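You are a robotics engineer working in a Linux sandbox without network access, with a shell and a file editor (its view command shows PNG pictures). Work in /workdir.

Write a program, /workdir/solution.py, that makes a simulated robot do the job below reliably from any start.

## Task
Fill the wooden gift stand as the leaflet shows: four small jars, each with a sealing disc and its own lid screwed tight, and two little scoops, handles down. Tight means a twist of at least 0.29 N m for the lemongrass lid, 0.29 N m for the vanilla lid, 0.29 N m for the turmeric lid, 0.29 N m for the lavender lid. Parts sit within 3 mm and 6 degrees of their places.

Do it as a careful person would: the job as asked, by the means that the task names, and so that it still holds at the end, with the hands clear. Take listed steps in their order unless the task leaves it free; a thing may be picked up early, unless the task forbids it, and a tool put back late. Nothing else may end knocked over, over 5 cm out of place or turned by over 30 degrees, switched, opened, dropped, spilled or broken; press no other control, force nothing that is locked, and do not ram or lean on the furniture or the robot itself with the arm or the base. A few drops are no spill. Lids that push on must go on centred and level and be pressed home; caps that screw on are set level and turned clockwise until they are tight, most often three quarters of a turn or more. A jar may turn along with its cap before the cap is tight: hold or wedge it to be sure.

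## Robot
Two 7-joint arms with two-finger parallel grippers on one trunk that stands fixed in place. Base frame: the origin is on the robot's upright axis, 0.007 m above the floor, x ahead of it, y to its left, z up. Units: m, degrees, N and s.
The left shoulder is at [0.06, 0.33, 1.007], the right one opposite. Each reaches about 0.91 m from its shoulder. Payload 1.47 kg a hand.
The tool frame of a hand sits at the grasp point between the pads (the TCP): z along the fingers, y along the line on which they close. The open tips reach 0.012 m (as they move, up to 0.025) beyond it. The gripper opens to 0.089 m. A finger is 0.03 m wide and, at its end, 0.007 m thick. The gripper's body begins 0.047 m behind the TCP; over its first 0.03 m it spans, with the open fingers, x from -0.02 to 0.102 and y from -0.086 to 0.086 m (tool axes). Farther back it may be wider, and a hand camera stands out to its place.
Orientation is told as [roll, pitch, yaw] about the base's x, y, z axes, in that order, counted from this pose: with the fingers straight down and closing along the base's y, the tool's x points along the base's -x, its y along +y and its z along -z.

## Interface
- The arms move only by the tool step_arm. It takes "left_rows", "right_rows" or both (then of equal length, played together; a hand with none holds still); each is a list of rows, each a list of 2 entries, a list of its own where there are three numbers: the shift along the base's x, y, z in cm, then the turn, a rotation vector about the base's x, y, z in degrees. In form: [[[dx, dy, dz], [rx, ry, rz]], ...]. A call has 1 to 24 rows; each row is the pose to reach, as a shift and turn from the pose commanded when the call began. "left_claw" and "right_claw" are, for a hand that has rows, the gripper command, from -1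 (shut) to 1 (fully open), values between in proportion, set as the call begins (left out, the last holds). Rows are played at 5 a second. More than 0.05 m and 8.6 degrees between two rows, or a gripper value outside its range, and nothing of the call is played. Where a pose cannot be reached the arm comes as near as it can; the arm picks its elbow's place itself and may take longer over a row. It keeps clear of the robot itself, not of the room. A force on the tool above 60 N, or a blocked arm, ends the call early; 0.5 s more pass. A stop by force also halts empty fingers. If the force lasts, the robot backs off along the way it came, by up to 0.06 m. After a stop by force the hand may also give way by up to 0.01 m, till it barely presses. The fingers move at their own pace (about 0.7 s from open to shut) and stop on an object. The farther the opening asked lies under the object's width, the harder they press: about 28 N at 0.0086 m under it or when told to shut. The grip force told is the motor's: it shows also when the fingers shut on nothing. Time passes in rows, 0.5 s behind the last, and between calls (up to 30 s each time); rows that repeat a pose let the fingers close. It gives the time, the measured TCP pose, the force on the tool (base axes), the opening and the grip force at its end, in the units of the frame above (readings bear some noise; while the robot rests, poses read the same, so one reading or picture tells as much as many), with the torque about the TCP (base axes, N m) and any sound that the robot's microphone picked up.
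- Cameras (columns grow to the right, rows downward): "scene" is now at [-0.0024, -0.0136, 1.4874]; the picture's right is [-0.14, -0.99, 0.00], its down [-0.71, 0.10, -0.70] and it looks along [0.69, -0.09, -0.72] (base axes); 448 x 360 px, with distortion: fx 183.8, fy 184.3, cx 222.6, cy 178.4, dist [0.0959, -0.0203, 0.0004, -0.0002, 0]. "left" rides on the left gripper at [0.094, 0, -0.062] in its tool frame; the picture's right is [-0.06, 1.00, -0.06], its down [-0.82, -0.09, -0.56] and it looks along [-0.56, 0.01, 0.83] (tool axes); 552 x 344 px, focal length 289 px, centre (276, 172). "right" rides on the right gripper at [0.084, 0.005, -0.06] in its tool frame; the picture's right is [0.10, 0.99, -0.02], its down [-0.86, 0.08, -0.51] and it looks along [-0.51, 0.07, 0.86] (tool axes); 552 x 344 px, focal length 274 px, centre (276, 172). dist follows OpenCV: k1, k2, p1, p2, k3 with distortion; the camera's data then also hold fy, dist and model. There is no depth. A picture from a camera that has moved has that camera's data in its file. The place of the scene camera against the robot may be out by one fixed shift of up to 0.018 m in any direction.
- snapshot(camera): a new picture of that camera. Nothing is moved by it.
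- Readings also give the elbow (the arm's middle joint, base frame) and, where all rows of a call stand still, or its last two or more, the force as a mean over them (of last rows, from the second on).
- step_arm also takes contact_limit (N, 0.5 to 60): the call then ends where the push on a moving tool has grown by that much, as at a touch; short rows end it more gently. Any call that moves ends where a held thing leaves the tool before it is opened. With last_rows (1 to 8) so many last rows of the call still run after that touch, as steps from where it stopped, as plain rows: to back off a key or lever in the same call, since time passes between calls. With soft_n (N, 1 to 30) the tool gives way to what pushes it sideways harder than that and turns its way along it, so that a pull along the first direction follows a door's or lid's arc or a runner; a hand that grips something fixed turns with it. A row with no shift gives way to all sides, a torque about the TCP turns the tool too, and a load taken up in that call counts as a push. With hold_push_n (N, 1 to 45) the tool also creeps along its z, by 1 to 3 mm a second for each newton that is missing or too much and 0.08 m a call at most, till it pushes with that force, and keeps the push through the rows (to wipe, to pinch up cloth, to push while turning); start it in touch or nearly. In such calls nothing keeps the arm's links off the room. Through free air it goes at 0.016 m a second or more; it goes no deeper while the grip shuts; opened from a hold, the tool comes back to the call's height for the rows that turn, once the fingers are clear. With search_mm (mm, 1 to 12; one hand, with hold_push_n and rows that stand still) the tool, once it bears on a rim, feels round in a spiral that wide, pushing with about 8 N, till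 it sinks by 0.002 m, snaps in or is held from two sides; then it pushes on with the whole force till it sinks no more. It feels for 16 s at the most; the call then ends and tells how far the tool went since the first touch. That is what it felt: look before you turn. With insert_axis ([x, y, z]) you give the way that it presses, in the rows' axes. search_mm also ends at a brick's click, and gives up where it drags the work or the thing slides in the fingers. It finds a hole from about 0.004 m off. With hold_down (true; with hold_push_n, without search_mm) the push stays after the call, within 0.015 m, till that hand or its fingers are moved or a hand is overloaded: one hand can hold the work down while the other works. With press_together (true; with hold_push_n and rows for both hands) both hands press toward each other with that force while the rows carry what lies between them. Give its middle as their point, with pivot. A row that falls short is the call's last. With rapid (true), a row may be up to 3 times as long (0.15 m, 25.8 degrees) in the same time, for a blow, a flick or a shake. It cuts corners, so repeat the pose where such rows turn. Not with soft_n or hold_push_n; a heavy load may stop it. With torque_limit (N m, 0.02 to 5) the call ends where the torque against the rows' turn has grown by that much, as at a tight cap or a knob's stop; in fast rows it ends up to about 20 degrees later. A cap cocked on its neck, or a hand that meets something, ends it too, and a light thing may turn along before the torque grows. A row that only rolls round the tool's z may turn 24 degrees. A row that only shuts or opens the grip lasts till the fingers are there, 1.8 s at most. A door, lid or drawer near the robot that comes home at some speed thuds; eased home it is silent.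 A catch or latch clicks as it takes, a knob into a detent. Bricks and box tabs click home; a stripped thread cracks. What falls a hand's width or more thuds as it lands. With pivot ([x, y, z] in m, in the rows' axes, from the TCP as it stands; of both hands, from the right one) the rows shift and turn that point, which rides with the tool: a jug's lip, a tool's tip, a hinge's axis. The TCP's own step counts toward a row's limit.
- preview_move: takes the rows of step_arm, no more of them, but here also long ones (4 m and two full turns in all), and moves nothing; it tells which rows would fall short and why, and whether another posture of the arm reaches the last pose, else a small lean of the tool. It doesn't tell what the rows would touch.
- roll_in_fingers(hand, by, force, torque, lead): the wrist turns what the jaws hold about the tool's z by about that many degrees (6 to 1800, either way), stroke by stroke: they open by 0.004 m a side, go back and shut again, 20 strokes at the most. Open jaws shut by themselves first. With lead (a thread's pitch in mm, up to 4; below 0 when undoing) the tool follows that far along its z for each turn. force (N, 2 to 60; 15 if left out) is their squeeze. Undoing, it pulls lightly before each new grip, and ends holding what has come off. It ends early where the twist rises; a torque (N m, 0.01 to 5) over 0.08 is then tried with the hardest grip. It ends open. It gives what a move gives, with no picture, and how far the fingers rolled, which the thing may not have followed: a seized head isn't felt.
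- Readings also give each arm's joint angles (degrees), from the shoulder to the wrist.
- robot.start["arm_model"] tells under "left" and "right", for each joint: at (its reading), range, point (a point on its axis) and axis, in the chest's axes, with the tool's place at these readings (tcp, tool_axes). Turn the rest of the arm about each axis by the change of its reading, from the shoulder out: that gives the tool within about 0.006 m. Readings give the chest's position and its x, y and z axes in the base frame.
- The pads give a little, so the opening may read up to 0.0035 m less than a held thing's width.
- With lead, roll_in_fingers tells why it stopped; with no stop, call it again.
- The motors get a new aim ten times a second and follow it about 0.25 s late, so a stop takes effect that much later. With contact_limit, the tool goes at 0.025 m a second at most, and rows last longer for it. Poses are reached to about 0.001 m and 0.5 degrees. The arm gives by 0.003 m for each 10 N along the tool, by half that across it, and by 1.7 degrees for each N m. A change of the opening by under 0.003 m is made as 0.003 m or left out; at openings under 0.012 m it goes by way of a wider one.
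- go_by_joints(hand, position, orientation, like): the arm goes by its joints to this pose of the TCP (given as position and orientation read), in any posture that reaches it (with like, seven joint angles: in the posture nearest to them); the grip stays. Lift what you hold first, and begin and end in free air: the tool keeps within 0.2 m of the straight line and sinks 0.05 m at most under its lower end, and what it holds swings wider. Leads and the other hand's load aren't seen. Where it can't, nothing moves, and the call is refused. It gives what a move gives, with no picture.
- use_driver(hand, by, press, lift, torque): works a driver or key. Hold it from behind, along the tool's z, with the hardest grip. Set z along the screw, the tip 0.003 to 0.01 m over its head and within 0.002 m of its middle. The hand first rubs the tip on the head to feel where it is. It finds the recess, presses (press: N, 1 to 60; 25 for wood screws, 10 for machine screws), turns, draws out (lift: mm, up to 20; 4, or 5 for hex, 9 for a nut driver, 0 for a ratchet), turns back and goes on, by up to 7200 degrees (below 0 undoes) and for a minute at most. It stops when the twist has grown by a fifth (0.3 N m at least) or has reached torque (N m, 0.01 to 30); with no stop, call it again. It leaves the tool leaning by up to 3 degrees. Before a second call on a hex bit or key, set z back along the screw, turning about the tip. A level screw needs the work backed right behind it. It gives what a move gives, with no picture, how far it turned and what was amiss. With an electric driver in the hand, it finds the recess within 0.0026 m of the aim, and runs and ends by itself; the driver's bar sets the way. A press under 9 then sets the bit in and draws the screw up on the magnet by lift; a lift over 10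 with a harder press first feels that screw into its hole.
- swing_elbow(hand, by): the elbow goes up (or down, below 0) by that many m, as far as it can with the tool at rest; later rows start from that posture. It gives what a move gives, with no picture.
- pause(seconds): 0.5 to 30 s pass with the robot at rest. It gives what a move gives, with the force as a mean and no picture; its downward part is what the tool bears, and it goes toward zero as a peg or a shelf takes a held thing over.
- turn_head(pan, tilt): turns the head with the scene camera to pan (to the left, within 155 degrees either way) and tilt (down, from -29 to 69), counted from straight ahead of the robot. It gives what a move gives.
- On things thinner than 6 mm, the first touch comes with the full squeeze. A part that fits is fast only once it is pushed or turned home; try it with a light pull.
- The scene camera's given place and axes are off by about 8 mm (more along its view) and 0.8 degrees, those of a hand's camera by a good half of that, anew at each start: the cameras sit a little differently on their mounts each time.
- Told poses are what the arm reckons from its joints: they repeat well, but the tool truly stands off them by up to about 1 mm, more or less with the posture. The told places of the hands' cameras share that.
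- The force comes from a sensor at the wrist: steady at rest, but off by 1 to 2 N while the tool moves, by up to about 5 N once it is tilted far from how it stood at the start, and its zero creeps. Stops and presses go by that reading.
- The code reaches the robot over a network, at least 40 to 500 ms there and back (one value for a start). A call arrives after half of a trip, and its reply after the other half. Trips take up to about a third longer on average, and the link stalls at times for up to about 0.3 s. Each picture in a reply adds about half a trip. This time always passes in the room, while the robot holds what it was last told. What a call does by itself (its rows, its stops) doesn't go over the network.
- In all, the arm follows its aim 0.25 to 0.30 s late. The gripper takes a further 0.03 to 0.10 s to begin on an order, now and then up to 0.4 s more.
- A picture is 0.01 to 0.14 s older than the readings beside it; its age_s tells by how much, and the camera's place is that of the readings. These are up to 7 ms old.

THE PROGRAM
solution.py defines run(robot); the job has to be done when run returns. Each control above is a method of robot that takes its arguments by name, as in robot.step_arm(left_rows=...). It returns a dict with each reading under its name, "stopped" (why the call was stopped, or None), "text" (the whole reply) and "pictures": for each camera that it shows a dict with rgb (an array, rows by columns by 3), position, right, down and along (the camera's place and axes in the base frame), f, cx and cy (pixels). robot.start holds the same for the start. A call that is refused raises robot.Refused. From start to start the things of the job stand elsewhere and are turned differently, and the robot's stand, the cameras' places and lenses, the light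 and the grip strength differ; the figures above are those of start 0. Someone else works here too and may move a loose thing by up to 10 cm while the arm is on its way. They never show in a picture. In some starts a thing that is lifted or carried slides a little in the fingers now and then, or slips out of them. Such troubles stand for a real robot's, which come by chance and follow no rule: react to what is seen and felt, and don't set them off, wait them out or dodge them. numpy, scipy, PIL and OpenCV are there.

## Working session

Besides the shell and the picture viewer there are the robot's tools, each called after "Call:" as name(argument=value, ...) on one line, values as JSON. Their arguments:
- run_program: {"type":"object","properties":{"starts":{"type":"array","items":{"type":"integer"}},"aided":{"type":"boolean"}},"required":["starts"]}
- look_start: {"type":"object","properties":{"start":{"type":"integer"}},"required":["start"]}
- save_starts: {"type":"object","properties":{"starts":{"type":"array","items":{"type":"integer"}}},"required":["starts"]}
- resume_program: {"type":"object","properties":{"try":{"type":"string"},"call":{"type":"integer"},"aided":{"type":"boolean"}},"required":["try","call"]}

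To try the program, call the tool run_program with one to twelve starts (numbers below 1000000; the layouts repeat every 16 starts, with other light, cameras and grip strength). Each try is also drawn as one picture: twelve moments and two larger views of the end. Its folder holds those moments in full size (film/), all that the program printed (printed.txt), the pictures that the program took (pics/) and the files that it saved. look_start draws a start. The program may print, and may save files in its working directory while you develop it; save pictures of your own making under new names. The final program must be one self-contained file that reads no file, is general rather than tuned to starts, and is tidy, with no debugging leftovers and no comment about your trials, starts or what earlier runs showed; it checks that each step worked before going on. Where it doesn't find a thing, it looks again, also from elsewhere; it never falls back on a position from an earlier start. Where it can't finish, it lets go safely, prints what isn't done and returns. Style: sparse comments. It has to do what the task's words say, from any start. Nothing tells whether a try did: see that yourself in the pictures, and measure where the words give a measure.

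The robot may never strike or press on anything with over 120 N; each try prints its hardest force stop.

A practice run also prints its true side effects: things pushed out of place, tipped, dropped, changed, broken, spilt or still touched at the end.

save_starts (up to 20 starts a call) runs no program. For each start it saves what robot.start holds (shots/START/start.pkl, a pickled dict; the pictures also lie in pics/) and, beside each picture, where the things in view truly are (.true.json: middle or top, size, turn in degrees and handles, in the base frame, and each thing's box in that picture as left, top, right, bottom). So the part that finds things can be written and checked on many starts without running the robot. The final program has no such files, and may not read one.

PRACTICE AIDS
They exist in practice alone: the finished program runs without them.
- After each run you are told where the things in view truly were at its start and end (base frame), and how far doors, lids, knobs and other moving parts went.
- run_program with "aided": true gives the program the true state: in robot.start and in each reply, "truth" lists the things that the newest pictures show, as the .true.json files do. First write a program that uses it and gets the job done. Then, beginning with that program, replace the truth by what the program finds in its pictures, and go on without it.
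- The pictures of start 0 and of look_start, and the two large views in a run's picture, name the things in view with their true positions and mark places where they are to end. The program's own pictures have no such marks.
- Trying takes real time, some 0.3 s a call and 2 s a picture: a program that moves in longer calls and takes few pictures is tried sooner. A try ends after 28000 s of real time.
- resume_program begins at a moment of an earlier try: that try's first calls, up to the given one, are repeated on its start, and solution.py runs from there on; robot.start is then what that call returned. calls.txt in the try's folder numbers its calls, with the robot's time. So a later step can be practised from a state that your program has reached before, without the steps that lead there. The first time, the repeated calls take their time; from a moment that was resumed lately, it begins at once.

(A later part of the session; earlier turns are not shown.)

Call:
run_program(starts=[2012,2013,2014,2015,2016,2019,2020,2021,2022,2026,2027,2018], aided=false)

```text
start 2012: the program ran to its end; ended at 1503 s after 717 calls; force stops 0; side effects: none; picture: runs/030_start2012/film.png
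truly, at the start (base frame, m): gift stand middle [0.687, 0.054, 0.903], turned -92.0 degrees; small lemongrass jar middle [0.737, 0.284, 0.925], turned -27.0 degrees; sealing disc middle [0.663, -0.134, 0.907], turned 171.0 degrees; small vanilla jar middle [0.597, 0.394, 0.922], turned 104.0 degrees; sealing disc middle [0.652, -0.206, 0.907], turned 171.0 degrees; small turmeric jar middle [0.731, 0.369, 0.925], turned 8.0 degrees; sealing disc middle [0.64, -0.279, 0.907], turned 171.0 degrees; small lavender jar middle [0.615, 0.3, 0.925], turned 115.0 degrees; sealing disc middle [0.629, -0.351, 0.907], turned 171.0 degrees; little wooden scoop middle [0.624, 0.241, 0.937], turned 70.0 degrees; little wooden scoop middle [0.674, 0.336, 0.937], turned 137.0 degrees; lemongrass lid middle [0.696, -0.366, 0.909], turned -115.0 degrees; vanilla lid middle [0.729, -0.285, 0.909], turned 142.0 degrees; turmeric lid middle [0.751, -0.146, 0.909], turned 14.0 degrees; lavender lid middle [0.716, -0.216, 0.909], turned -42.0 degrees
truly, at the end (base frame, m): gift stand middle [0.69, 0.055, 0.903], turned -92.0 degrees; small lemongrass jar middle [0.735, 0.096, 0.923], turned -82.0 degrees; small vanilla jar middle [0.732, 0.012, 0.923], turned 8.0 degrees; small turmeric jar middle [0.65, 0.099, 0.923], turned -91.0 degrees; small lavender jar middle [0.646, 0.014, 0.923], turned 54.0 degrees; little wooden scoop middle [0.686, -0.049, 0.933], turned -90.0 degrees; little wooden scoop middle [0.694, 0.161, 0.933], turned -91.0 degrees; lemongrass lid middle [0.735, 0.096, 0.944], turned -149.0 degrees; vanilla lid middle [0.732, 0.012, 0.944], turned 66.0 degrees; turmeric lid middle [0.65, 0.099, 0.944], turned -13.0 degrees; lavender lid middle [0.646, 0.014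, 0.944], turned -101.0 degrees
truly, parts that move: power key slides from 0 (shut) to 2 (open) mm: -0 at the start, -0 to -0 on the way, -0 at the end
vanilla lid: the lid slipped out of the fingers
The stand is filled.

start 2013: the program ran to its end; ended at 1472 s after 700 calls; force stops 0; side effects: none; picture: runs/030_start2013/film.png
truly, at the start (base frame, m): gift stand middle [0.534, -0.079, 0.902], turned -93.0 degrees; small lemongrass jar middle [0.504, 0.155, 0.924], turned -128.0 degrees; sealing disc middle [0.532, -0.272, 0.906], turned 176.0 degrees; small vanilla jar middle [0.582, 0.169, 0.924], turned -100.0 degrees; sealing disc middle [0.527, -0.345, 0.906], turned 176.0 degrees; small turmeric jar middle [0.495, 0.252, 0.924], turned -88.0 degrees; sealing disc middle [0.522, -0.418, 0.906], turned 176.0 degrees; small lavender jar middle [0.594, 0.244, 0.924], turned -53.0 degrees; sealing disc middle [0.517, -0.491, 0.906], turned 176.0 degrees; little wooden scoop middle [0.504, 0.098, 0.936], turned 156.0 degrees; little wooden scoop middle [0.585, 0.119, 0.936], turned -106.0 degrees; lemongrass lid middle [0.621, -0.349, 0.908], turned 35.0 degrees; vanilla lid middle [0.611, -0.262, 0.908], turned 41.0 degrees; turmeric lid middle [0.631, -0.521, 0.906], turned 25.0 degrees; lavender lid middle [0.599, -0.415, 0.908], turned -102.0 degrees; jar board middle [0.546, 0.18, 0.901], turned -90.0 degrees
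truly, at the end (base frame, m): gift stand middle [0.535, -0.08, 0.902], turned -92.0 degrees; small lemongrass jar middle [0.578, -0.039, 0.922], turned -177.0 degrees; small vanilla jar middle [0.575, -0.125, 0.922], turned -153.0 degrees; small turmeric jar middle [0.494, -0.036, 0.922], turned 114.0 degrees; small lavender jar middle [0.49, -0.121, 0.922], turned -158.0 degrees; little wooden scoop middle [0.531, -0.186, 0.932], turned -92.0 degrees; little wooden scoop middle [0.539, 0.025, 0.932], turned -92.0 degrees; lemongrass lid middle [0.578, -0.039, 0.943], turned -2.0 degrees; vanilla lid middle [0.575, -0.125, 0.943], turned 20.0 degrees; turmeric lid middle [0.494, -0.036, 0.943], turned 60.0 degrees; lavender lid middle [0.49, -0.121, 0.943], turned -106.0 degrees; jar leaflet middle [0.518, 0.517, 1.026], turned -90.0 degrees; lid board middle [0.566, -0.385, 0.897], turned -94.0 degrees; jar board middle [0.546, 0.18, 0.901], turned -90.0 degrees
truly, parts that move: power key slides from 0 (shut) to 2 (open) mm: -0 at the start, -0 to -0 on the way, -0 at the end
vanilla jar: the jar slipped out of the fingers
The stand is filled.

start 2014: the program ran to its end; ended at 1263 s after 657 calls; force stops 0; side effects: none; picture: runs/030_start2014/film.png
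truly, at the start (base frame, m): gift stand middle [0.612, 0.03, 0.91], turned -92.0 degrees; small lemongrass jar middle [0.582, 0.269, 0.932], turned 179.0 degrees; sealing disc middle [0.616, -0.155, 0.914], turned -175.0 degrees; small vanilla jar middle [0.636, 0.36, 0.932], turned -67.0 degrees; sealing disc middle [0.622, -0.225, 0.914], turned -175.0 degrees; small turmeric jar middle [0.525, 0.363, 0.932], turned 166.0 degrees; sealing disc middle [0.629, -0.295, 0.914], turned -175.0 degrees; small lavender jar middle [0.693, 0.266, 0.932], turned 61.0 degrees; sealing disc middle [0.635, -0.365, 0.914], turned -175.0 degrees; little wooden scoop middle [0.573, 0.204, 0.944], turned -82.0 degrees; little wooden scoop middle [0.637, 0.212, 0.944], turned 169.0 degrees; lemongrass lid middle [0.692, -0.149, 0.916], turned 51.0 degrees; vanilla lid middle [0.715, -0.287, 0.916], turned -138.0 degrees; turmeric lid middle [0.704, -0.358, 0.916], turned 89.0 degrees; lavender lid middle [0.709, -0.217, 0.916], turned 155.0 degrees; jar board middle [0.612, 0.288, 0.909], turned -88.0 degrees
truly, at the end (base frame, m): gift stand middle [0.615, 0.033, 0.91], turned -93.0 degrees; small lemongrass jar middle [0.66, 0.073, 0.93], turned 161.0 degrees; small vanilla jar middle [0.655, -0.011, 0.93], turned 164.0 degrees; small turmeric jar middle [0.574, 0.078, 0.93], turned 59.0 degrees; small lavender jar middle [0.571, -0.008, 0.93], turned -32.0 degrees; little wooden scoop middle [0.609, -0.071, 0.94], turned -94.0 degrees; little wooden scoop middle [0.621, 0.138, 0.94], turned -95.0 degrees; lemongrass lid middle [0.66, 0.073, 0.951], turned -23.0 degrees; vanilla lid middle [0.655, -0.011, 0.951], turned -140.0 degrees; turmeric lid middle [0.574, 0.078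, 0.951], turned 44.0 degrees; lavender lid middle [0.571, -0.008, 0.951], turned 102.0 degrees; jar leaflet middle [0.605, 0.625, 1.034], turned -88.0 degrees; jar board middle [0.612, 0.288, 0.909], turned -88.0 degrees
truly, parts that move: power key slides from 0 (shut) to 2 (open) mm: -0 at the start, -0 to -0 on the way, -0 at the end
The stand is filled.

start 2015: the program ran to its end; ended at 1490 s after 691 calls; force stops 0; side effects: none; picture: runs/030_start2015/film.png
truly, at the start (base frame, m): gift stand middle [0.574, -0.1, 0.915], turned -89.0 degrees; small lemongrass jar middle [0.502, 0.224, 0.937], turned 133.0 degrees; sealing disc middle [0.521, -0.297, 0.919], turned -167.0 degrees; small vanilla jar middle [0.515, 0.117, 0.937], turned 5.0 degrees; sealing disc middle [0.537, -0.368, 0.919], turned -167.0 degrees; small turmeric jar middle [0.584, 0.162, 0.937], turned -88.0 degrees; sealing disc middle [0.553, -0.439, 0.919], turned -167.0 degrees; small lavender jar middle [0.606, 0.249, 0.937], turned -131.0 degrees; sealing disc middle [0.569, -0.51, 0.919], turned -167.0 degrees; little wooden scoop middle [0.552, 0.061, 0.949], turned 107.0 degrees; little wooden scoop middle [0.62, 0.063, 0.949], turned 172.0 degrees; lemongrass lid middle [0.631, -0.421, 0.921], turned -77.0 degrees; vanilla lid middle [0.615, -0.35, 0.921], turned -73.0 degrees; turmeric lid middle [0.584, -0.276, 0.921], turned -60.0 degrees; lavender lid middle [0.664, -0.518, 0.921], turned -49.0 degrees; jar board middle [0.561, 0.163, 0.914], turned -87.0 degrees
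truly, at the end (base frame, m): gift stand middle [0.579, -0.097, 0.915], turned -90.0 degrees; small lemongrass jar middle [0.621, -0.055, 0.935], turned 64.0 degrees; small vanilla jar middle [0.622, -0.139, 0.935], turned -53.0 degrees; small turmeric jar middle [0.536, -0.055, 0.935], turned -177.0 degrees; small lavender jar middle [0.537, -0.14, 0.935], turned 86.0 degrees; little wooden scoop middle [0.58, -0.202, 0.945], turned -91.0 degrees; little wooden scoop middle [0.579, 0.008, 0.945], turned -92.0 degrees; lemongrass lid middle [0.621, -0.055, 0.956], turned -39.0 degrees; vanilla lid middle [0.622, -0.139, 0.956], turned -88.0 degrees; turmeric lid middle [0.536, -0.055, 0.956], turned -39.0 degrees; lavender lid middle [0.537, -0.14, 0.956], turned -51.0 degrees; jar leaflet middle [0.583, 0.508, 1.039], turned -89.0 degrees; lid board middle [0.584, -0.394, 0.91], turned -77.0 degrees; jar board middle [0.561, 0.163, 0.914], turned -87.0 degrees
The stand is filled.

start 2016: the program ran to its end; ended at 1324 s after 650 calls; force stops 0; side effects: none; picture: runs/030_start2016/film.png
truly, at the start (base frame, m): gift stand middle [0.559, -0.079, 0.902], turned -101.0 degrees; small lemongrass jar middle [0.653, 0.252, 0.924], turned 29.0 degrees; sealing disc middle [0.529, -0.284, 0.905], turned -179.0 degrees; small vanilla jar middle [0.597, 0.147, 0.924], turned -115.0 degrees; sealing disc middle [0.529, -0.352, 0.905], turned -179.0 degrees; small turmeric jar middle [0.522, 0.179, 0.924], turned -84.0 degrees; sealing disc middle [0.53, -0.42, 0.905], turned -179.0 degrees; small lavender jar middle [0.53, 0.281, 0.924], turned 40.0 degrees; sealing disc middle [0.531, -0.489, 0.905], turned -179.0 degrees; little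 wooden scoop middle [0.497, 0.116, 0.936], turned -65.0 degrees; little wooden scoop middle [0.653, 0.08, 0.928], turned -167.0 degrees; lemongrass lid middle [0.622, -0.344, 0.907], turned 14.0 degrees; vanilla lid middle [0.633, -0.416, 0.907], turned 44.0 degrees; turmeric lid middle [0.596, -0.497, 0.907], turned 14.0 degrees; lavender lid middle [0.595, -0.279, 0.907], turned -58.0 degrees; glass jar middle [0.658, -0.642, 0.922], turned -160.0 degrees
truly, at the end (base frame, m): gift stand middle [0.56, -0.079, 0.902], turned -101.0 degrees; small lemongrass jar middle [0.61, -0.046, 0.922], turned -89.0 degrees; small vanilla jar middle [0.593, -0.129, 0.922], turned 167.0 degrees; small turmeric jar middle [0.526, -0.029, 0.922], turned -131.0 degrees; small lavender jar middle [0.509, -0.113, 0.922], turned -145.0 degrees; little wooden scoop middle [0.58, 0.025, 0.932], turned -102.0 degrees; little wooden scoop middle [0.539, -0.181, 0.932], turned -100.0 degrees; lemongrass lid middle [0.61, -0.046, 0.942], turned 52.0 degrees; vanilla lid middle [0.593, -0.129, 0.942], turned 37.0 degrees; turmeric lid middle [0.526, -0.029, 0.942], turned 40.0 degrees; lavender lid middle [0.509, -0.113, 0.942], turned -78.0 degrees; jar leaflet middle [0.583, 0.53, 1.025], turned -92.0 degrees; lid board middle [0.571, -0.386, 0.897], turned -89.0 degrees; jar board middle [0.556, 0.188, 0.901], turned -103.0 degrees
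truly, parts that move: tare key slides from 0 (shut) to 2 (open) mm: -0 at the start, -0 to -0 on the way, -0 at the end
The stand is filled.

start 2019: the program ran to its end; ended at 1329 s after 712 calls; force stops 0; side effects: none; picture: runs/030_start2019/film.png
truly, at the start (base frame, m): gift stand middle [0.652, 0.076, 0.9], turned -87.0 degrees; small lemongrass jar middle [0.718, 0.336, 0.922], turned 19.0 degrees; sealing disc middle [0.595, -0.131, 0.903], turned -176.0 degrees; small vanilla jar middle [0.602, 0.322, 0.922], turned -45.0 degrees; sealing disc middle [0.599, -0.201, 0.903], turned -176.0 degrees; small turmeric jar middle [0.75, 0.407, 0.922], turned 142.0 degrees; sealing disc middle [0.604, -0.272, 0.903], turned -176.0 degrees; small lavender jar middle [0.637, 0.404, 0.922], turned 108.0 degrees; sealing disc middle [0.609, -0.342, 0.903], turned -176.0 degrees; little wooden scoop middle [0.688, 0.239, 0.934], turned -86.0 degrees; little wooden scoop middle [0.761, 0.253, 0.926], turned 82.0 degrees; lemongrass lid middle [0.673, -0.125, 0.905], turned -169.0 degrees; vanilla lid middle [0.7, -0.339, 0.905], turned -100.0 degrees; turmeric lid middle [0.69, -0.268, 0.905], turned -96.0 degrees; lavender lid middle [0.671, -0.195, 0.905], turned -79.0 degrees; jar leaflet middle [0.681, 0.677, 1.023], turned -93.0 degrees
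truly, at the end (base frame, m): gift stand middle [0.655, 0.078, 0.9], turned -87.0 degrees; small lemongrass jar middle [0.696, 0.122, 0.92], turned -37.0 degrees; small vanilla jar middle [0.7, 0.037, 0.92], turned -126.0 degrees; small turmeric jar middle [0.611, 0.118, 0.92], turned -16.0 degrees; small lavender jar middle [0.615, 0.033, 0.92], turned 1.0 degrees; little wooden scoop middle [0.661, -0.027, 0.93], turned -94.0 degrees; little wooden scoop middle [0.65, 0.183, 0.93], turned -89.0 degrees; lemongrass lid middle [0.696, 0.122, 0.94], turned 135.0 degrees; vanilla lid middle [0.7, 0.037, 0.94], turned -90.0 degrees; turmeric lid middle [0.611, 0.118, 0.94], turned -160.0 degrees; lavender lid middle [0.615, 0.033, 0.94], turned -84.0 degrees; jar board middle [0.661, 0.347, 0.899], turned -97.0 degrees
truly, parts that move: power key slides from 0 (shut) to 2 (open) mm: -0 at the start, -0 to -0 on the way, -0 at the end
The stand is filled.

start 2020: the program ran to its end; ended at 1361 s after 684 calls; force stops 0; side effects: none; picture: runs/030_start2020/film.png
truly, at the start (base frame, m): gift stand middle [0.677, 0.101, 0.901], turned -88.0 degrees; small lemongrass jar middle [0.632, 0.417, 0.923], turned 175.0 degrees; sealing disc middle [0.607, -0.094, 0.905], turned -170.0 degrees; small vanilla jar middle [0.585, 0.331, 0.923], turned 77.0 degrees; sealing disc middle [0.618, -0.159, 0.905], turned -170.0 degrees; small turmeric jar middle [0.711, 0.432, 0.923], turned 9.0 degrees; sealing disc middle [0.629, -0.224, 0.905], turned -170.0 degrees; small lavender jar middle [0.677, 0.352, 0.923], turned -170.0 degrees; sealing disc middle [0.64, -0.29, 0.905], turned -170.0 degrees; little wooden scoop middle [0.555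, 0.246, 0.927], turned 49.0 degrees; little wooden scoop middle [0.694, 0.268, 0.935], turned -96.0 degrees; lemongrass lid middle [0.681, -0.081, 0.906], turned 3.0 degrees; vanilla lid middle [0.702, -0.219, 0.906], turned -152.0 degrees; turmeric lid middle [0.731, -0.285, 0.906], turned 57.0 degrees; lavender lid middle [0.692, -0.147, 0.906], turned 136.0 degrees; jar leaflet middle [0.624, 0.695, 1.025], turned -87.0 degrees
truly, at the end (base frame, m): gift stand middle [0.68, 0.101, 0.901], turned -88.0 degrees; small lemongrass jar middle [0.721, 0.145, 0.921], turned -2.0 degrees; small vanilla jar middle [0.724, 0.059, 0.921], turned -16.0 degrees; small turmeric jar middle [0.636, 0.141, 0.921], turned -141.0 degrees; small lavender jar middle [0.639, 0.056, 0.921], turned 108.0 degrees; little wooden scoop middle [0.676, 0.205, 0.931], turned -86.0 degrees; little wooden scoop middle [0.683, -0.004, 0.931], turned -88.0 degrees; lemongrass lid middle [0.721, 0.145, 0.942], turned 9.0 degrees; vanilla lid middle [0.724, 0.059, 0.942], turned 160.0 degrees; turmeric lid middle [0.636, 0.141, 0.942], turned 92.0 degrees; lavender lid middle [0.639, 0.056, 0.942], turned 79.0 degrees; jar board middle [0.656, 0.353, 0.9], turned -93.0 degrees
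truly, parts that move: tare key slides from 0 (shut) to 2 (open) mm: -0 at the start, -0 to -0 on the way, -0 at the end; power key slides from 0 (shut) to 2 (open) mm: -0 at the start, -0 to -0 on the way, -0 at the end
The stand is filled.

start 2021: the program ran to its end; ended at 1229 s after 651 calls; force stops 0; side effects: none; picture: runs/030_start2021/film.png
truly, at the start (base frame, m): gift stand middle [0.624, -0.044, 0.907], turned -88.0 degrees; small lemongrass jar middle [0.558, 0.178, 0.929], turned -117.0 degrees; sealing disc middle [0.59, -0.224, 0.911], turned -177.0 degrees; small vanilla jar middle [0.675, 0.177, 0.929], turned 140.0 degrees; sealing disc middle [0.594, -0.298, 0.911], turned -177.0 degrees; small turmeric jar middle [0.693, 0.273, 0.929], turned 68.0 degrees; sealing disc middle [0.598, -0.371, 0.911], turned -177.0 degrees; small lavender jar middle [0.597, 0.269, 0.929], turned 81.0 degrees; sealing disc middle [0.602, -0.445, 0.911], turned -177.0 degrees; little wooden scoop middle [0.618, 0.117, 0.941], turned 38.0 degrees; little wooden scoop middle [0.601, 0.209, 0.941], turned -125.0 degrees; lemongrass lid middle [0.657, -0.215, 0.912], turned -87.0 degrees; vanilla lid middle [0.707, -0.444, 0.912], turned -100.0 degrees; turmeric lid middle [0.668, -0.38, 0.912], turned -97.0 degrees; lavender lid middle [0.677, -0.301, 0.912], turned 121.0 degrees; jar leaflet middle [0.608, 0.558, 1.03], turned -87.0 degrees
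truly, at the end (base frame, m): gift stand middle [0.625, -0.044, 0.907], turned -88.0 degrees; small lemongrass jar middle [0.666, 0.0, 0.927], turned 164.0 degrees; small vanilla jar middle [0.669, -0.085, 0.927], turned 111.0 degrees; small turmeric jar middle [0.581, -0.002, 0.927], turned -46.0 degrees; small lavender jar middle [0.584, -0.087, 0.927], turned -104.0 degrees; little wooden scoop middle [0.628, -0.148, 0.937], turned -86.0 degrees; little wooden scoop middle [0.62, 0.061, 0.937], turned -90.0 degrees; lemongrass lid middle [0.666, 0.0, 0.947], turned -103.0 degrees; vanilla lid middle [0.669, -0.085, 0.947], turned -83.0 degrees; turmeric lid middle [0.581, -0.002, 0.947], turned -48.0 degrees; lavender lid middle [0.584, -0.087, 0.947], turned 121.0 degrees; jar leaflet middle [0.608, 0.558, 1.03], turned -87.0 degrees; lid board middle [0.634, -0.333, 0.902], turned -87.0 degrees
truly, parts that move: power key slides from 0 (shut) to 2 (open) mm: -0 at the start, -0 to -0 on the way, -0 at the end
The stand is filled.

start 2022: the program ran to its end; ended at 1295 s after 659 calls; force stops 0; side effects: none; picture: runs/030_start2022/film.png
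truly, at the start (base frame, m): gift stand middle [0.653, 0.075, 0.916], turned -82.0 degrees; small lemongrass jar middle [0.591, 0.414, 0.938], turned -33.0 degrees; sealing disc middle [0.577, -0.106, 0.919], turned -173.0 degrees; small vanilla jar middle [0.699, 0.333, 0.938], turned -134.0 degrees; sealing disc middle [0.586, -0.173, 0.919], turned -173.0 degrees; small turmeric jar middle [0.587, 0.316, 0.938], turned 10.0 degrees; sealing disc middle [0.594, -0.24, 0.919], turned -173.0 degrees; small lavender jar middle [0.67, 0.41, 0.938], turned -145.0 degrees; sealing disc middle [0.603, -0.307, 0.919], turned -173.0 degrees; little wooden scoop middle [0.573, 0.245, 0.95], turned -96.0 degrees; little wooden scoop middle [0.589, 0.23, 0.95], turned -177.0 degrees; lemongrass lid middle [0.689, -0.302, 0.921], turned 131.0 degrees; vanilla lid middle [0.644, -0.097, 0.921], turned 10.0 degrees; turmeric lid middle [0.66, -0.239, 0.921], turned -74.0 degrees; lavender lid middle [0.664, -0.163, 0.921], turned -101.0 degrees; jar leaflet middle [0.626, 0.684, 1.039], turned -88.0 degrees
truly, at the end (base frame, m): gift stand middle [0.657, 0.077, 0.916], turned -82.0 degrees; small lemongrass jar middle [0.693, 0.124, 0.936], turned -120.0 degrees; small vanilla jar middle [0.705, 0.041, 0.936], turned 148.0 degrees; small turmeric jar middle [0.609, 0.114, 0.936], turned -26.0 degrees; small lavender jar middle [0.621, 0.028, 0.936], turned 96.0 degrees; little wooden scoop middle [0.643, 0.18, 0.946], turned -83.0 degrees; little wooden scoop middle [0.671, -0.027, 0.946], turned -82.0 degrees; lemongrass lid middle [0.693, 0.124, 0.956], turned 164.0 degrees; vanilla lid middle [0.705, 0.041, 0.956], turned -24.0 degrees; turmeric lid middle [0.609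, 0.114, 0.956], turned -19.0 degrees; lavender lid middle [0.621, 0.028, 0.956], turned -55.0 degrees; jar board middle [0.637, 0.332, 0.915], turned -89.0 degrees; jar leaflet middle [0.626, 0.684, 1.039], turned -88.0 degrees
truly, parts that move: power key slides from 0 (shut) to 2 (open) mm: -0 at the start, -0 to -0 on the way, -0 at the end
The stand is filled.

start 2026: the program ran to its end; ended at 1278 s after 685 calls; force stops 0; side effects: none; picture: runs/030_start2026/film.png
truly, at the start (base frame, m): gift stand middle [0.667, -0.141, 0.906], turned -95.0 degrees; small lemongrass jar middle [0.604, 0.134, 0.928], turned -151.0 degrees; sealing disc middle [0.585, -0.31, 0.91], turned 173.0 degrees; small vanilla jar middle [0.611, 0.214, 0.928], turned -157.0 degrees; sealing disc middle [0.577, -0.374, 0.91], turned 173.0 degrees; small turmeric jar middle [0.715, 0.106, 0.928], turned 103.0 degrees; sealing disc middle [0.568, -0.439, 0.91], turned 173.0 degrees; small lavender jar middle [0.731, 0.186, 0.928], turned -41.0 degrees; sealing disc middle [0.56, -0.503, 0.91], turned 173.0 degrees; little wooden scoop middle [0.645, 0.039, 0.94], turned 114.0 degrees; little wooden scoop middle [0.708, 0.047, 0.94], turned -98.0 degrees; lemongrass lid middle [0.655, -0.385, 0.912], turned -21.0 degrees; vanilla lid middle [0.653, -0.314, 0.912], turned -122.0 degrees; turmeric lid middle [0.68, -0.557, 0.908], turned 44.0 degrees; lavender lid middle [0.642, -0.467, 0.912], turned -50.0 degrees; lid board middle [0.611, -0.412, 0.901], turned -97.0 degrees
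truly, at the end (base frame, m): gift stand middle [0.668, -0.14, 0.906], turned -95.0 degrees; small lemongrass jar middle [0.715, -0.102, 0.926], turned -166.0 degrees; small vanilla jar middle [0.706, -0.186, 0.926], turned 73.0 degrees; small turmeric jar middle [0.63, -0.095, 0.926], turned 75.0 degrees; small lavender jar middle [0.623, -0.18, 0.926], turned -164.0 degrees; little wooden scoop middle [0.659, -0.245, 0.937], turned -95.0 degrees; little wooden scoop middle [0.677, -0.036, 0.937], turned -95.0 degrees; lemongrass lid middle [0.715, -0.102, 0.947], turned 15.0 degrees; vanilla lid middle [0.706, -0.186, 0.947], turned -146.0 degrees; turmeric lid middle [0.63, -0.095, 0.947], turned 49.0 degrees; lavender lid middle [0.623, -0.18, 0.947], turned -52.0 degrees; lid board middle [0.611, -0.412, 0.901], turned -97.0 degrees; jar leaflet middle [0.707, 0.472, 1.03], turned -96.0 degrees
truly, parts that move: power key slides from 0 (shut) to 2 (open) mm: -0 at the start, -0 to -0 on the way, -0 at the end
turmeric lid: the lid is no longer where it was
The stand is filled.

start 2027: the program ran to its end; ended at 1528 s after 717 calls; force stops 0; side effects: none; picture: runs/030_start2027/film.png
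truly, at the start (base frame, m): gift stand middle [0.594, -0.083, 0.913], turned -99.0 degrees; small lemongrass jar middle [0.643, 0.117, 0.935], turned -146.0 degrees; sealing disc middle [0.546, -0.309, 0.916], turned -175.0 degrees; small vanilla jar middle [0.689, 0.206, 0.935], turned -171.0 degrees; sealing disc middle [0.552, -0.382, 0.916], turned -175.0 degrees; small turmeric jar middle [0.56, 0.164, 0.935], turned 51.0 degrees; sealing disc middle [0.559, -0.454, 0.916], turned -175.0 degrees; small lavender jar middle [0.617, 0.217, 0.935], turned -57.0 degrees; sealing disc middle [0.565, -0.527, 0.916], turned -175.0 degrees; little wooden scoop middle [0.534, 0.083, 0.947], turned -5.0 degrees; little wooden scoop middle [0.589, 0.108, 0.947], turned 141.0 degrees; lemongrass lid middle [0.635, -0.448, 0.918], turned 23.0 degrees; vanilla lid middle [0.622, -0.303, 0.918], turned -108.0 degrees; turmeric lid middle [0.629, -0.375, 0.918], turned -48.0 degrees; lavender lid middle [0.636, -0.531, 0.918], turned 3.0 degrees; jar leaflet middle [0.664, 0.507, 1.036], turned -95.0 degrees
truly, at the end (base frame, m): gift stand middle [0.598, -0.084, 0.913], turned -99.0 degrees; small lemongrass jar middle [0.646, -0.049, 0.933], turned 133.0 degrees; small vanilla jar middle [0.632, -0.133, 0.933], turned 56.0 degrees; small turmeric jar middle [0.562, -0.036, 0.933], turned -29.0 degrees; small lavender jar middle [0.549, -0.12, 0.933], turned 154.0 degrees; little wooden scoop middle [0.581, -0.188, 0.943], turned -99.0 degrees; little wooden scoop middle [0.615, 0.019, 0.943], turned -102.0 degrees; lemongrass lid middle [0.646, -0.049, 0.953], turned 27.0 degrees; vanilla lid middle [0.632, -0.133, 0.953], turned -123.0 degrees; turmeric lid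 middle [0.562, -0.036, 0.953], turned -4.0 degrees; lavender lid middle [0.549, -0.12, 0.953], turned 20.0 degrees; jar leaflet middle [0.664, 0.507, 1.036], turned -95.0 degrees; lid board middle [0.594, -0.415, 0.908], turned -85.0 degrees
truly, parts that move: tare key slides from 0 (shut) to 2 (open) mm: -0 at the start, -0 to -0 on the way, -0 at the end; power key slides from 0 (shut) to 2 (open) mm: -0 at the start, -0 to -0 on the way, -0 at the end
lavender jar: the jar slipped out of the fingers
The stand is filled.

start 2018: the program ran to its end; ended at 1512 s after 739 calls; force stops 0; side effects: none; picture: runs/030_start2018/film.png
truly, at the start (base frame, m): gift stand middle [0.581, -0.164, 0.905], turned -97.0 degrees; small lemongrass jar middle [0.531, 0.15, 0.927], turned -144.0 degrees; sealing disc middle [0.524, -0.35, 0.909], turned 160.0 degrees; small vanilla jar middle [0.518, 0.054, 0.927], turned 129.0 degrees; sealing disc middle [0.499, -0.418, 0.909], turned 160.0 degrees; small turmeric jar middle [0.651, 0.159, 0.927], turned -92.0 degrees; sealing disc middle [0.475, -0.485, 0.909], turned 160.0 degrees; small lavender jar middle [0.603, 0.081, 0.927], turned 175.0 degrees; sealing disc middle [0.451, -0.552, 0.909], turned 160.0 degrees; little wooden scoop middle [0.587, -0.012, 0.939], turned 2.0 degrees; little wooden scoop middle [0.62, -0.013, 0.939], turned -109.0 degrees; lemongrass lid middle [0.554, -0.504, 0.911], turned 13.0 degrees; vanilla lid middle [0.516, -0.576, 0.911], turned 65.0 degrees; turmeric lid middle [0.597, -0.448, 0.911], turned 167.0 degrees; lavender lid middle [0.597, -0.373, 0.911], turned 138.0 degrees; lid board middle [0.527, -0.466, 0.9], turned -110.0 degrees
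truly, at the end (base frame, m): gift stand middle [0.585, -0.163, 0.905], turned -97.0 degrees; small lemongrass jar middle [0.633, -0.126, 0.925], turned 154.0 degrees; small vanilla jar middle [0.622, -0.211, 0.925], turned 27.0 degrees; small turmeric jar middle [0.548, -0.116, 0.925], turned 149.0 degrees; small lavender jar middle [0.538, -0.2, 0.925], turned 43.0 degrees; little wooden scoop middle [0.573, -0.267, 0.935], turned -97.0 degrees; little wooden scoop middle [0.598, -0.059, 0.935], turned -98.0 degrees; lemongrass lid middle [0.633, -0.126, 0.945], turned -14.0 degrees; vanilla lid middle [0.622, -0.211, 0.945], turned 94.0 degrees; turmeric lid middle [0.548, -0.116, 0.945], turned 98.0 degrees; lavender lid middle [0.538, -0.2, 0.945], turned 142.0 degrees; jar leaflet middle [0.634, 0.447, 1.028], turned -97.0 degrees; lid board middle [0.527, -0.466, 0.9], turned -110.0 degrees
lavender jar: the jar does not lie still
vanilla lid: the lid slipped out of the fingers
The stand is filled.
```

```bash
cd /workdir && for r in runs/030_*; do echo "$r: $(cat $r/printed.txt | tr '\n' '|' | cut -c1-400)"; done
```

```text
runs/030_start2012: vanilla lid: the lid slipped out of the fingers|The stand is filled.|
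runs/030_start2013: vanilla jar: the jar slipped out of the fingers|The stand is filled.|
runs/030_start2014: The stand is filled.|
runs/030_start2015: The stand is filled.|
runs/030_start2016: The stand is filled.|
runs/030_start2018: lavender jar: the jar does not lie still|vanilla lid: the lid slipped out of the fingers|The stand is filled.|
runs/030_start2019: The stand is filled.|
runs/030_start2020: The stand is filled.|
runs/030_start2021: The stand is filled.|
runs/030_start2022: The stand is filled.|
runs/030_start2026: turmeric lid: the lid is no longer where it was|The stand is filled.|
runs/030_start2027: lavender jar: the jar slipped out of the fingers|The stand is filled.|
```

```bash
cd /workdir && ls && ls runs 2>/dev/null | tail -5; wc -l solution.py src/*.py; cmp solution.py tmp/solution_030.py && echo same
```

```text
__pycache__
build.sh
dev
pics
runs
shots
solution.py
src
src_v1
src_v2
src_v3
src_v4
src_v5_lying
src_v6
start0
tmp
030_start2020
030_start2021
030_start2022
030_start2026
030_start2027
  1832 solution.py
   390 src/a_core.py
   167 src/b_vision.py
   435 src/c_things.py
   282 src/d_room.py
   595 src/e_job.py
  3701 total
same
```

```bash
cd /workdir && find . -maxdepth 3 -type d -name '030*' | head -20; cat tmp/y1.py | head -80
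```

```text
./runs/030_start2013
./runs/030_start2015
./runs/030_start2019
./runs/030_start2020
./runs/030_start2022
./runs/030_start2021
./runs/030_start2016
./runs/030_start2018
./runs/030_start2014
./runs/030_start2027
./runs/030_start2012
./runs/030_start2026
import sys; sys.path.insert(0,'dev')
from off import *
import re
E=[]
for run in sorted(glob.glob('runs/023_*')+glob.glob('runs/026_*')):
    D=Data(run); ns=[int(re.match(r'\[(\d+)\]',l)[1]) for l in open(run+'/log.txt') if 'inspect scoop' in l]
    for n in ns:
        idx=[i for i,p in enumerate(D.d['pics']) if p['n']<=n][-2:]
        V=[D.view(i) for i in idx]
        c=[x for x in V[0].truth if x['name'].endswith('wooden scoop')]
        if not c: continue
        x=min(c,key=lambda x:gap(x['centre'],V[0].tool[0]))
        p=examine(Part(SCOOP,foot(x)),V)
        if not p: print(run,n,'none'); continue
        e=(p.yaw-x['yaw']+180)%360-180; E.append(e)
        rel=(p.yaw-bearing(V[0].tool[1][:,0])+180)%360-180
        print(run[5:],n,round(e,1),'rel',round(rel),'sup',round(p.support,2),'tilt',x['tilt'])
print(np.median(E),np.std(E))
```

```bash
cd /workdir && ls runs/030_start2019 runs/030_start2019/film | head -40; cat runs/030_start2019/printed.txt; ls runs/030_start2019/pics | wc -l; tail -50 runs/030_start2019/calls.txt | cut -c1-200
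```

```text
runs/030_start2019:
calls.txt
film
film.png
pics
printed.txt
solution.py

runs/030_start2019/film:
00_0s.png
01_36s.png
02_114s.png
03_156s.png
04_227s.png
05_312s.png
06_438s.png
07_605s.png
08_834s.png
09_978s.png
10_1152s.png
11_1329s.png
The stand is filled.
348
663 1249.8 s step_arm
664 1253.4 s step_arm
665 1254.4 s step_arm
666 1255.4 s step_arm
667 1258.7 s step_arm
668 1260.2 s step_arm
669 1262.6 s step_arm
670 1263.7 s step_arm
671 1263.7 s snapshot
672 1265.0 s step_arm
673 1265.0 s snapshot
674 1268.9 s step_arm
675 1272.2 s step_arm
676 1272.5 s snapshot
677 1274.1 s step_arm
678 1274.2 s snapshot
679 1275.4 s step_arm
680 1278.6 s step_arm
681 1280.0 s step_arm
682 1282.8 s step_arm
683 1284.0 s step_arm
684 1286.6 s step_arm
685 1287.8 s step_arm
686 1290.8 s step_arm
687 1291.9 s step_arm
688 1294.5 s step_arm
689 1295.7 s step_arm
690 1298.5 s step_arm
691 1299.7 s step_arm
692 1302.1 s step_arm
693 1303.1 s step_arm
694 1303.2 s snapshot
695 1304.4 s step_arm
696 1304.5 s snapshot
697 1308.3 s step_arm
698 1311.5 s step_arm
699 1311.5 s snapshot
700 1313.4 s step_arm
701 1313.4 s snapshot
702 1314.7 s step_arm
703 1317.8 s step_arm
704 1319.0 s step_arm
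705 1320.0 s step_arm
706 1321.2 s step_arm
707 1323.6 s step_arm
708 1324.6 s step_arm
709 1324.7 s snapshot
710 1326.0 s step_arm
711 1326.0 s snapshot
712 1329.2 s step_arm
```

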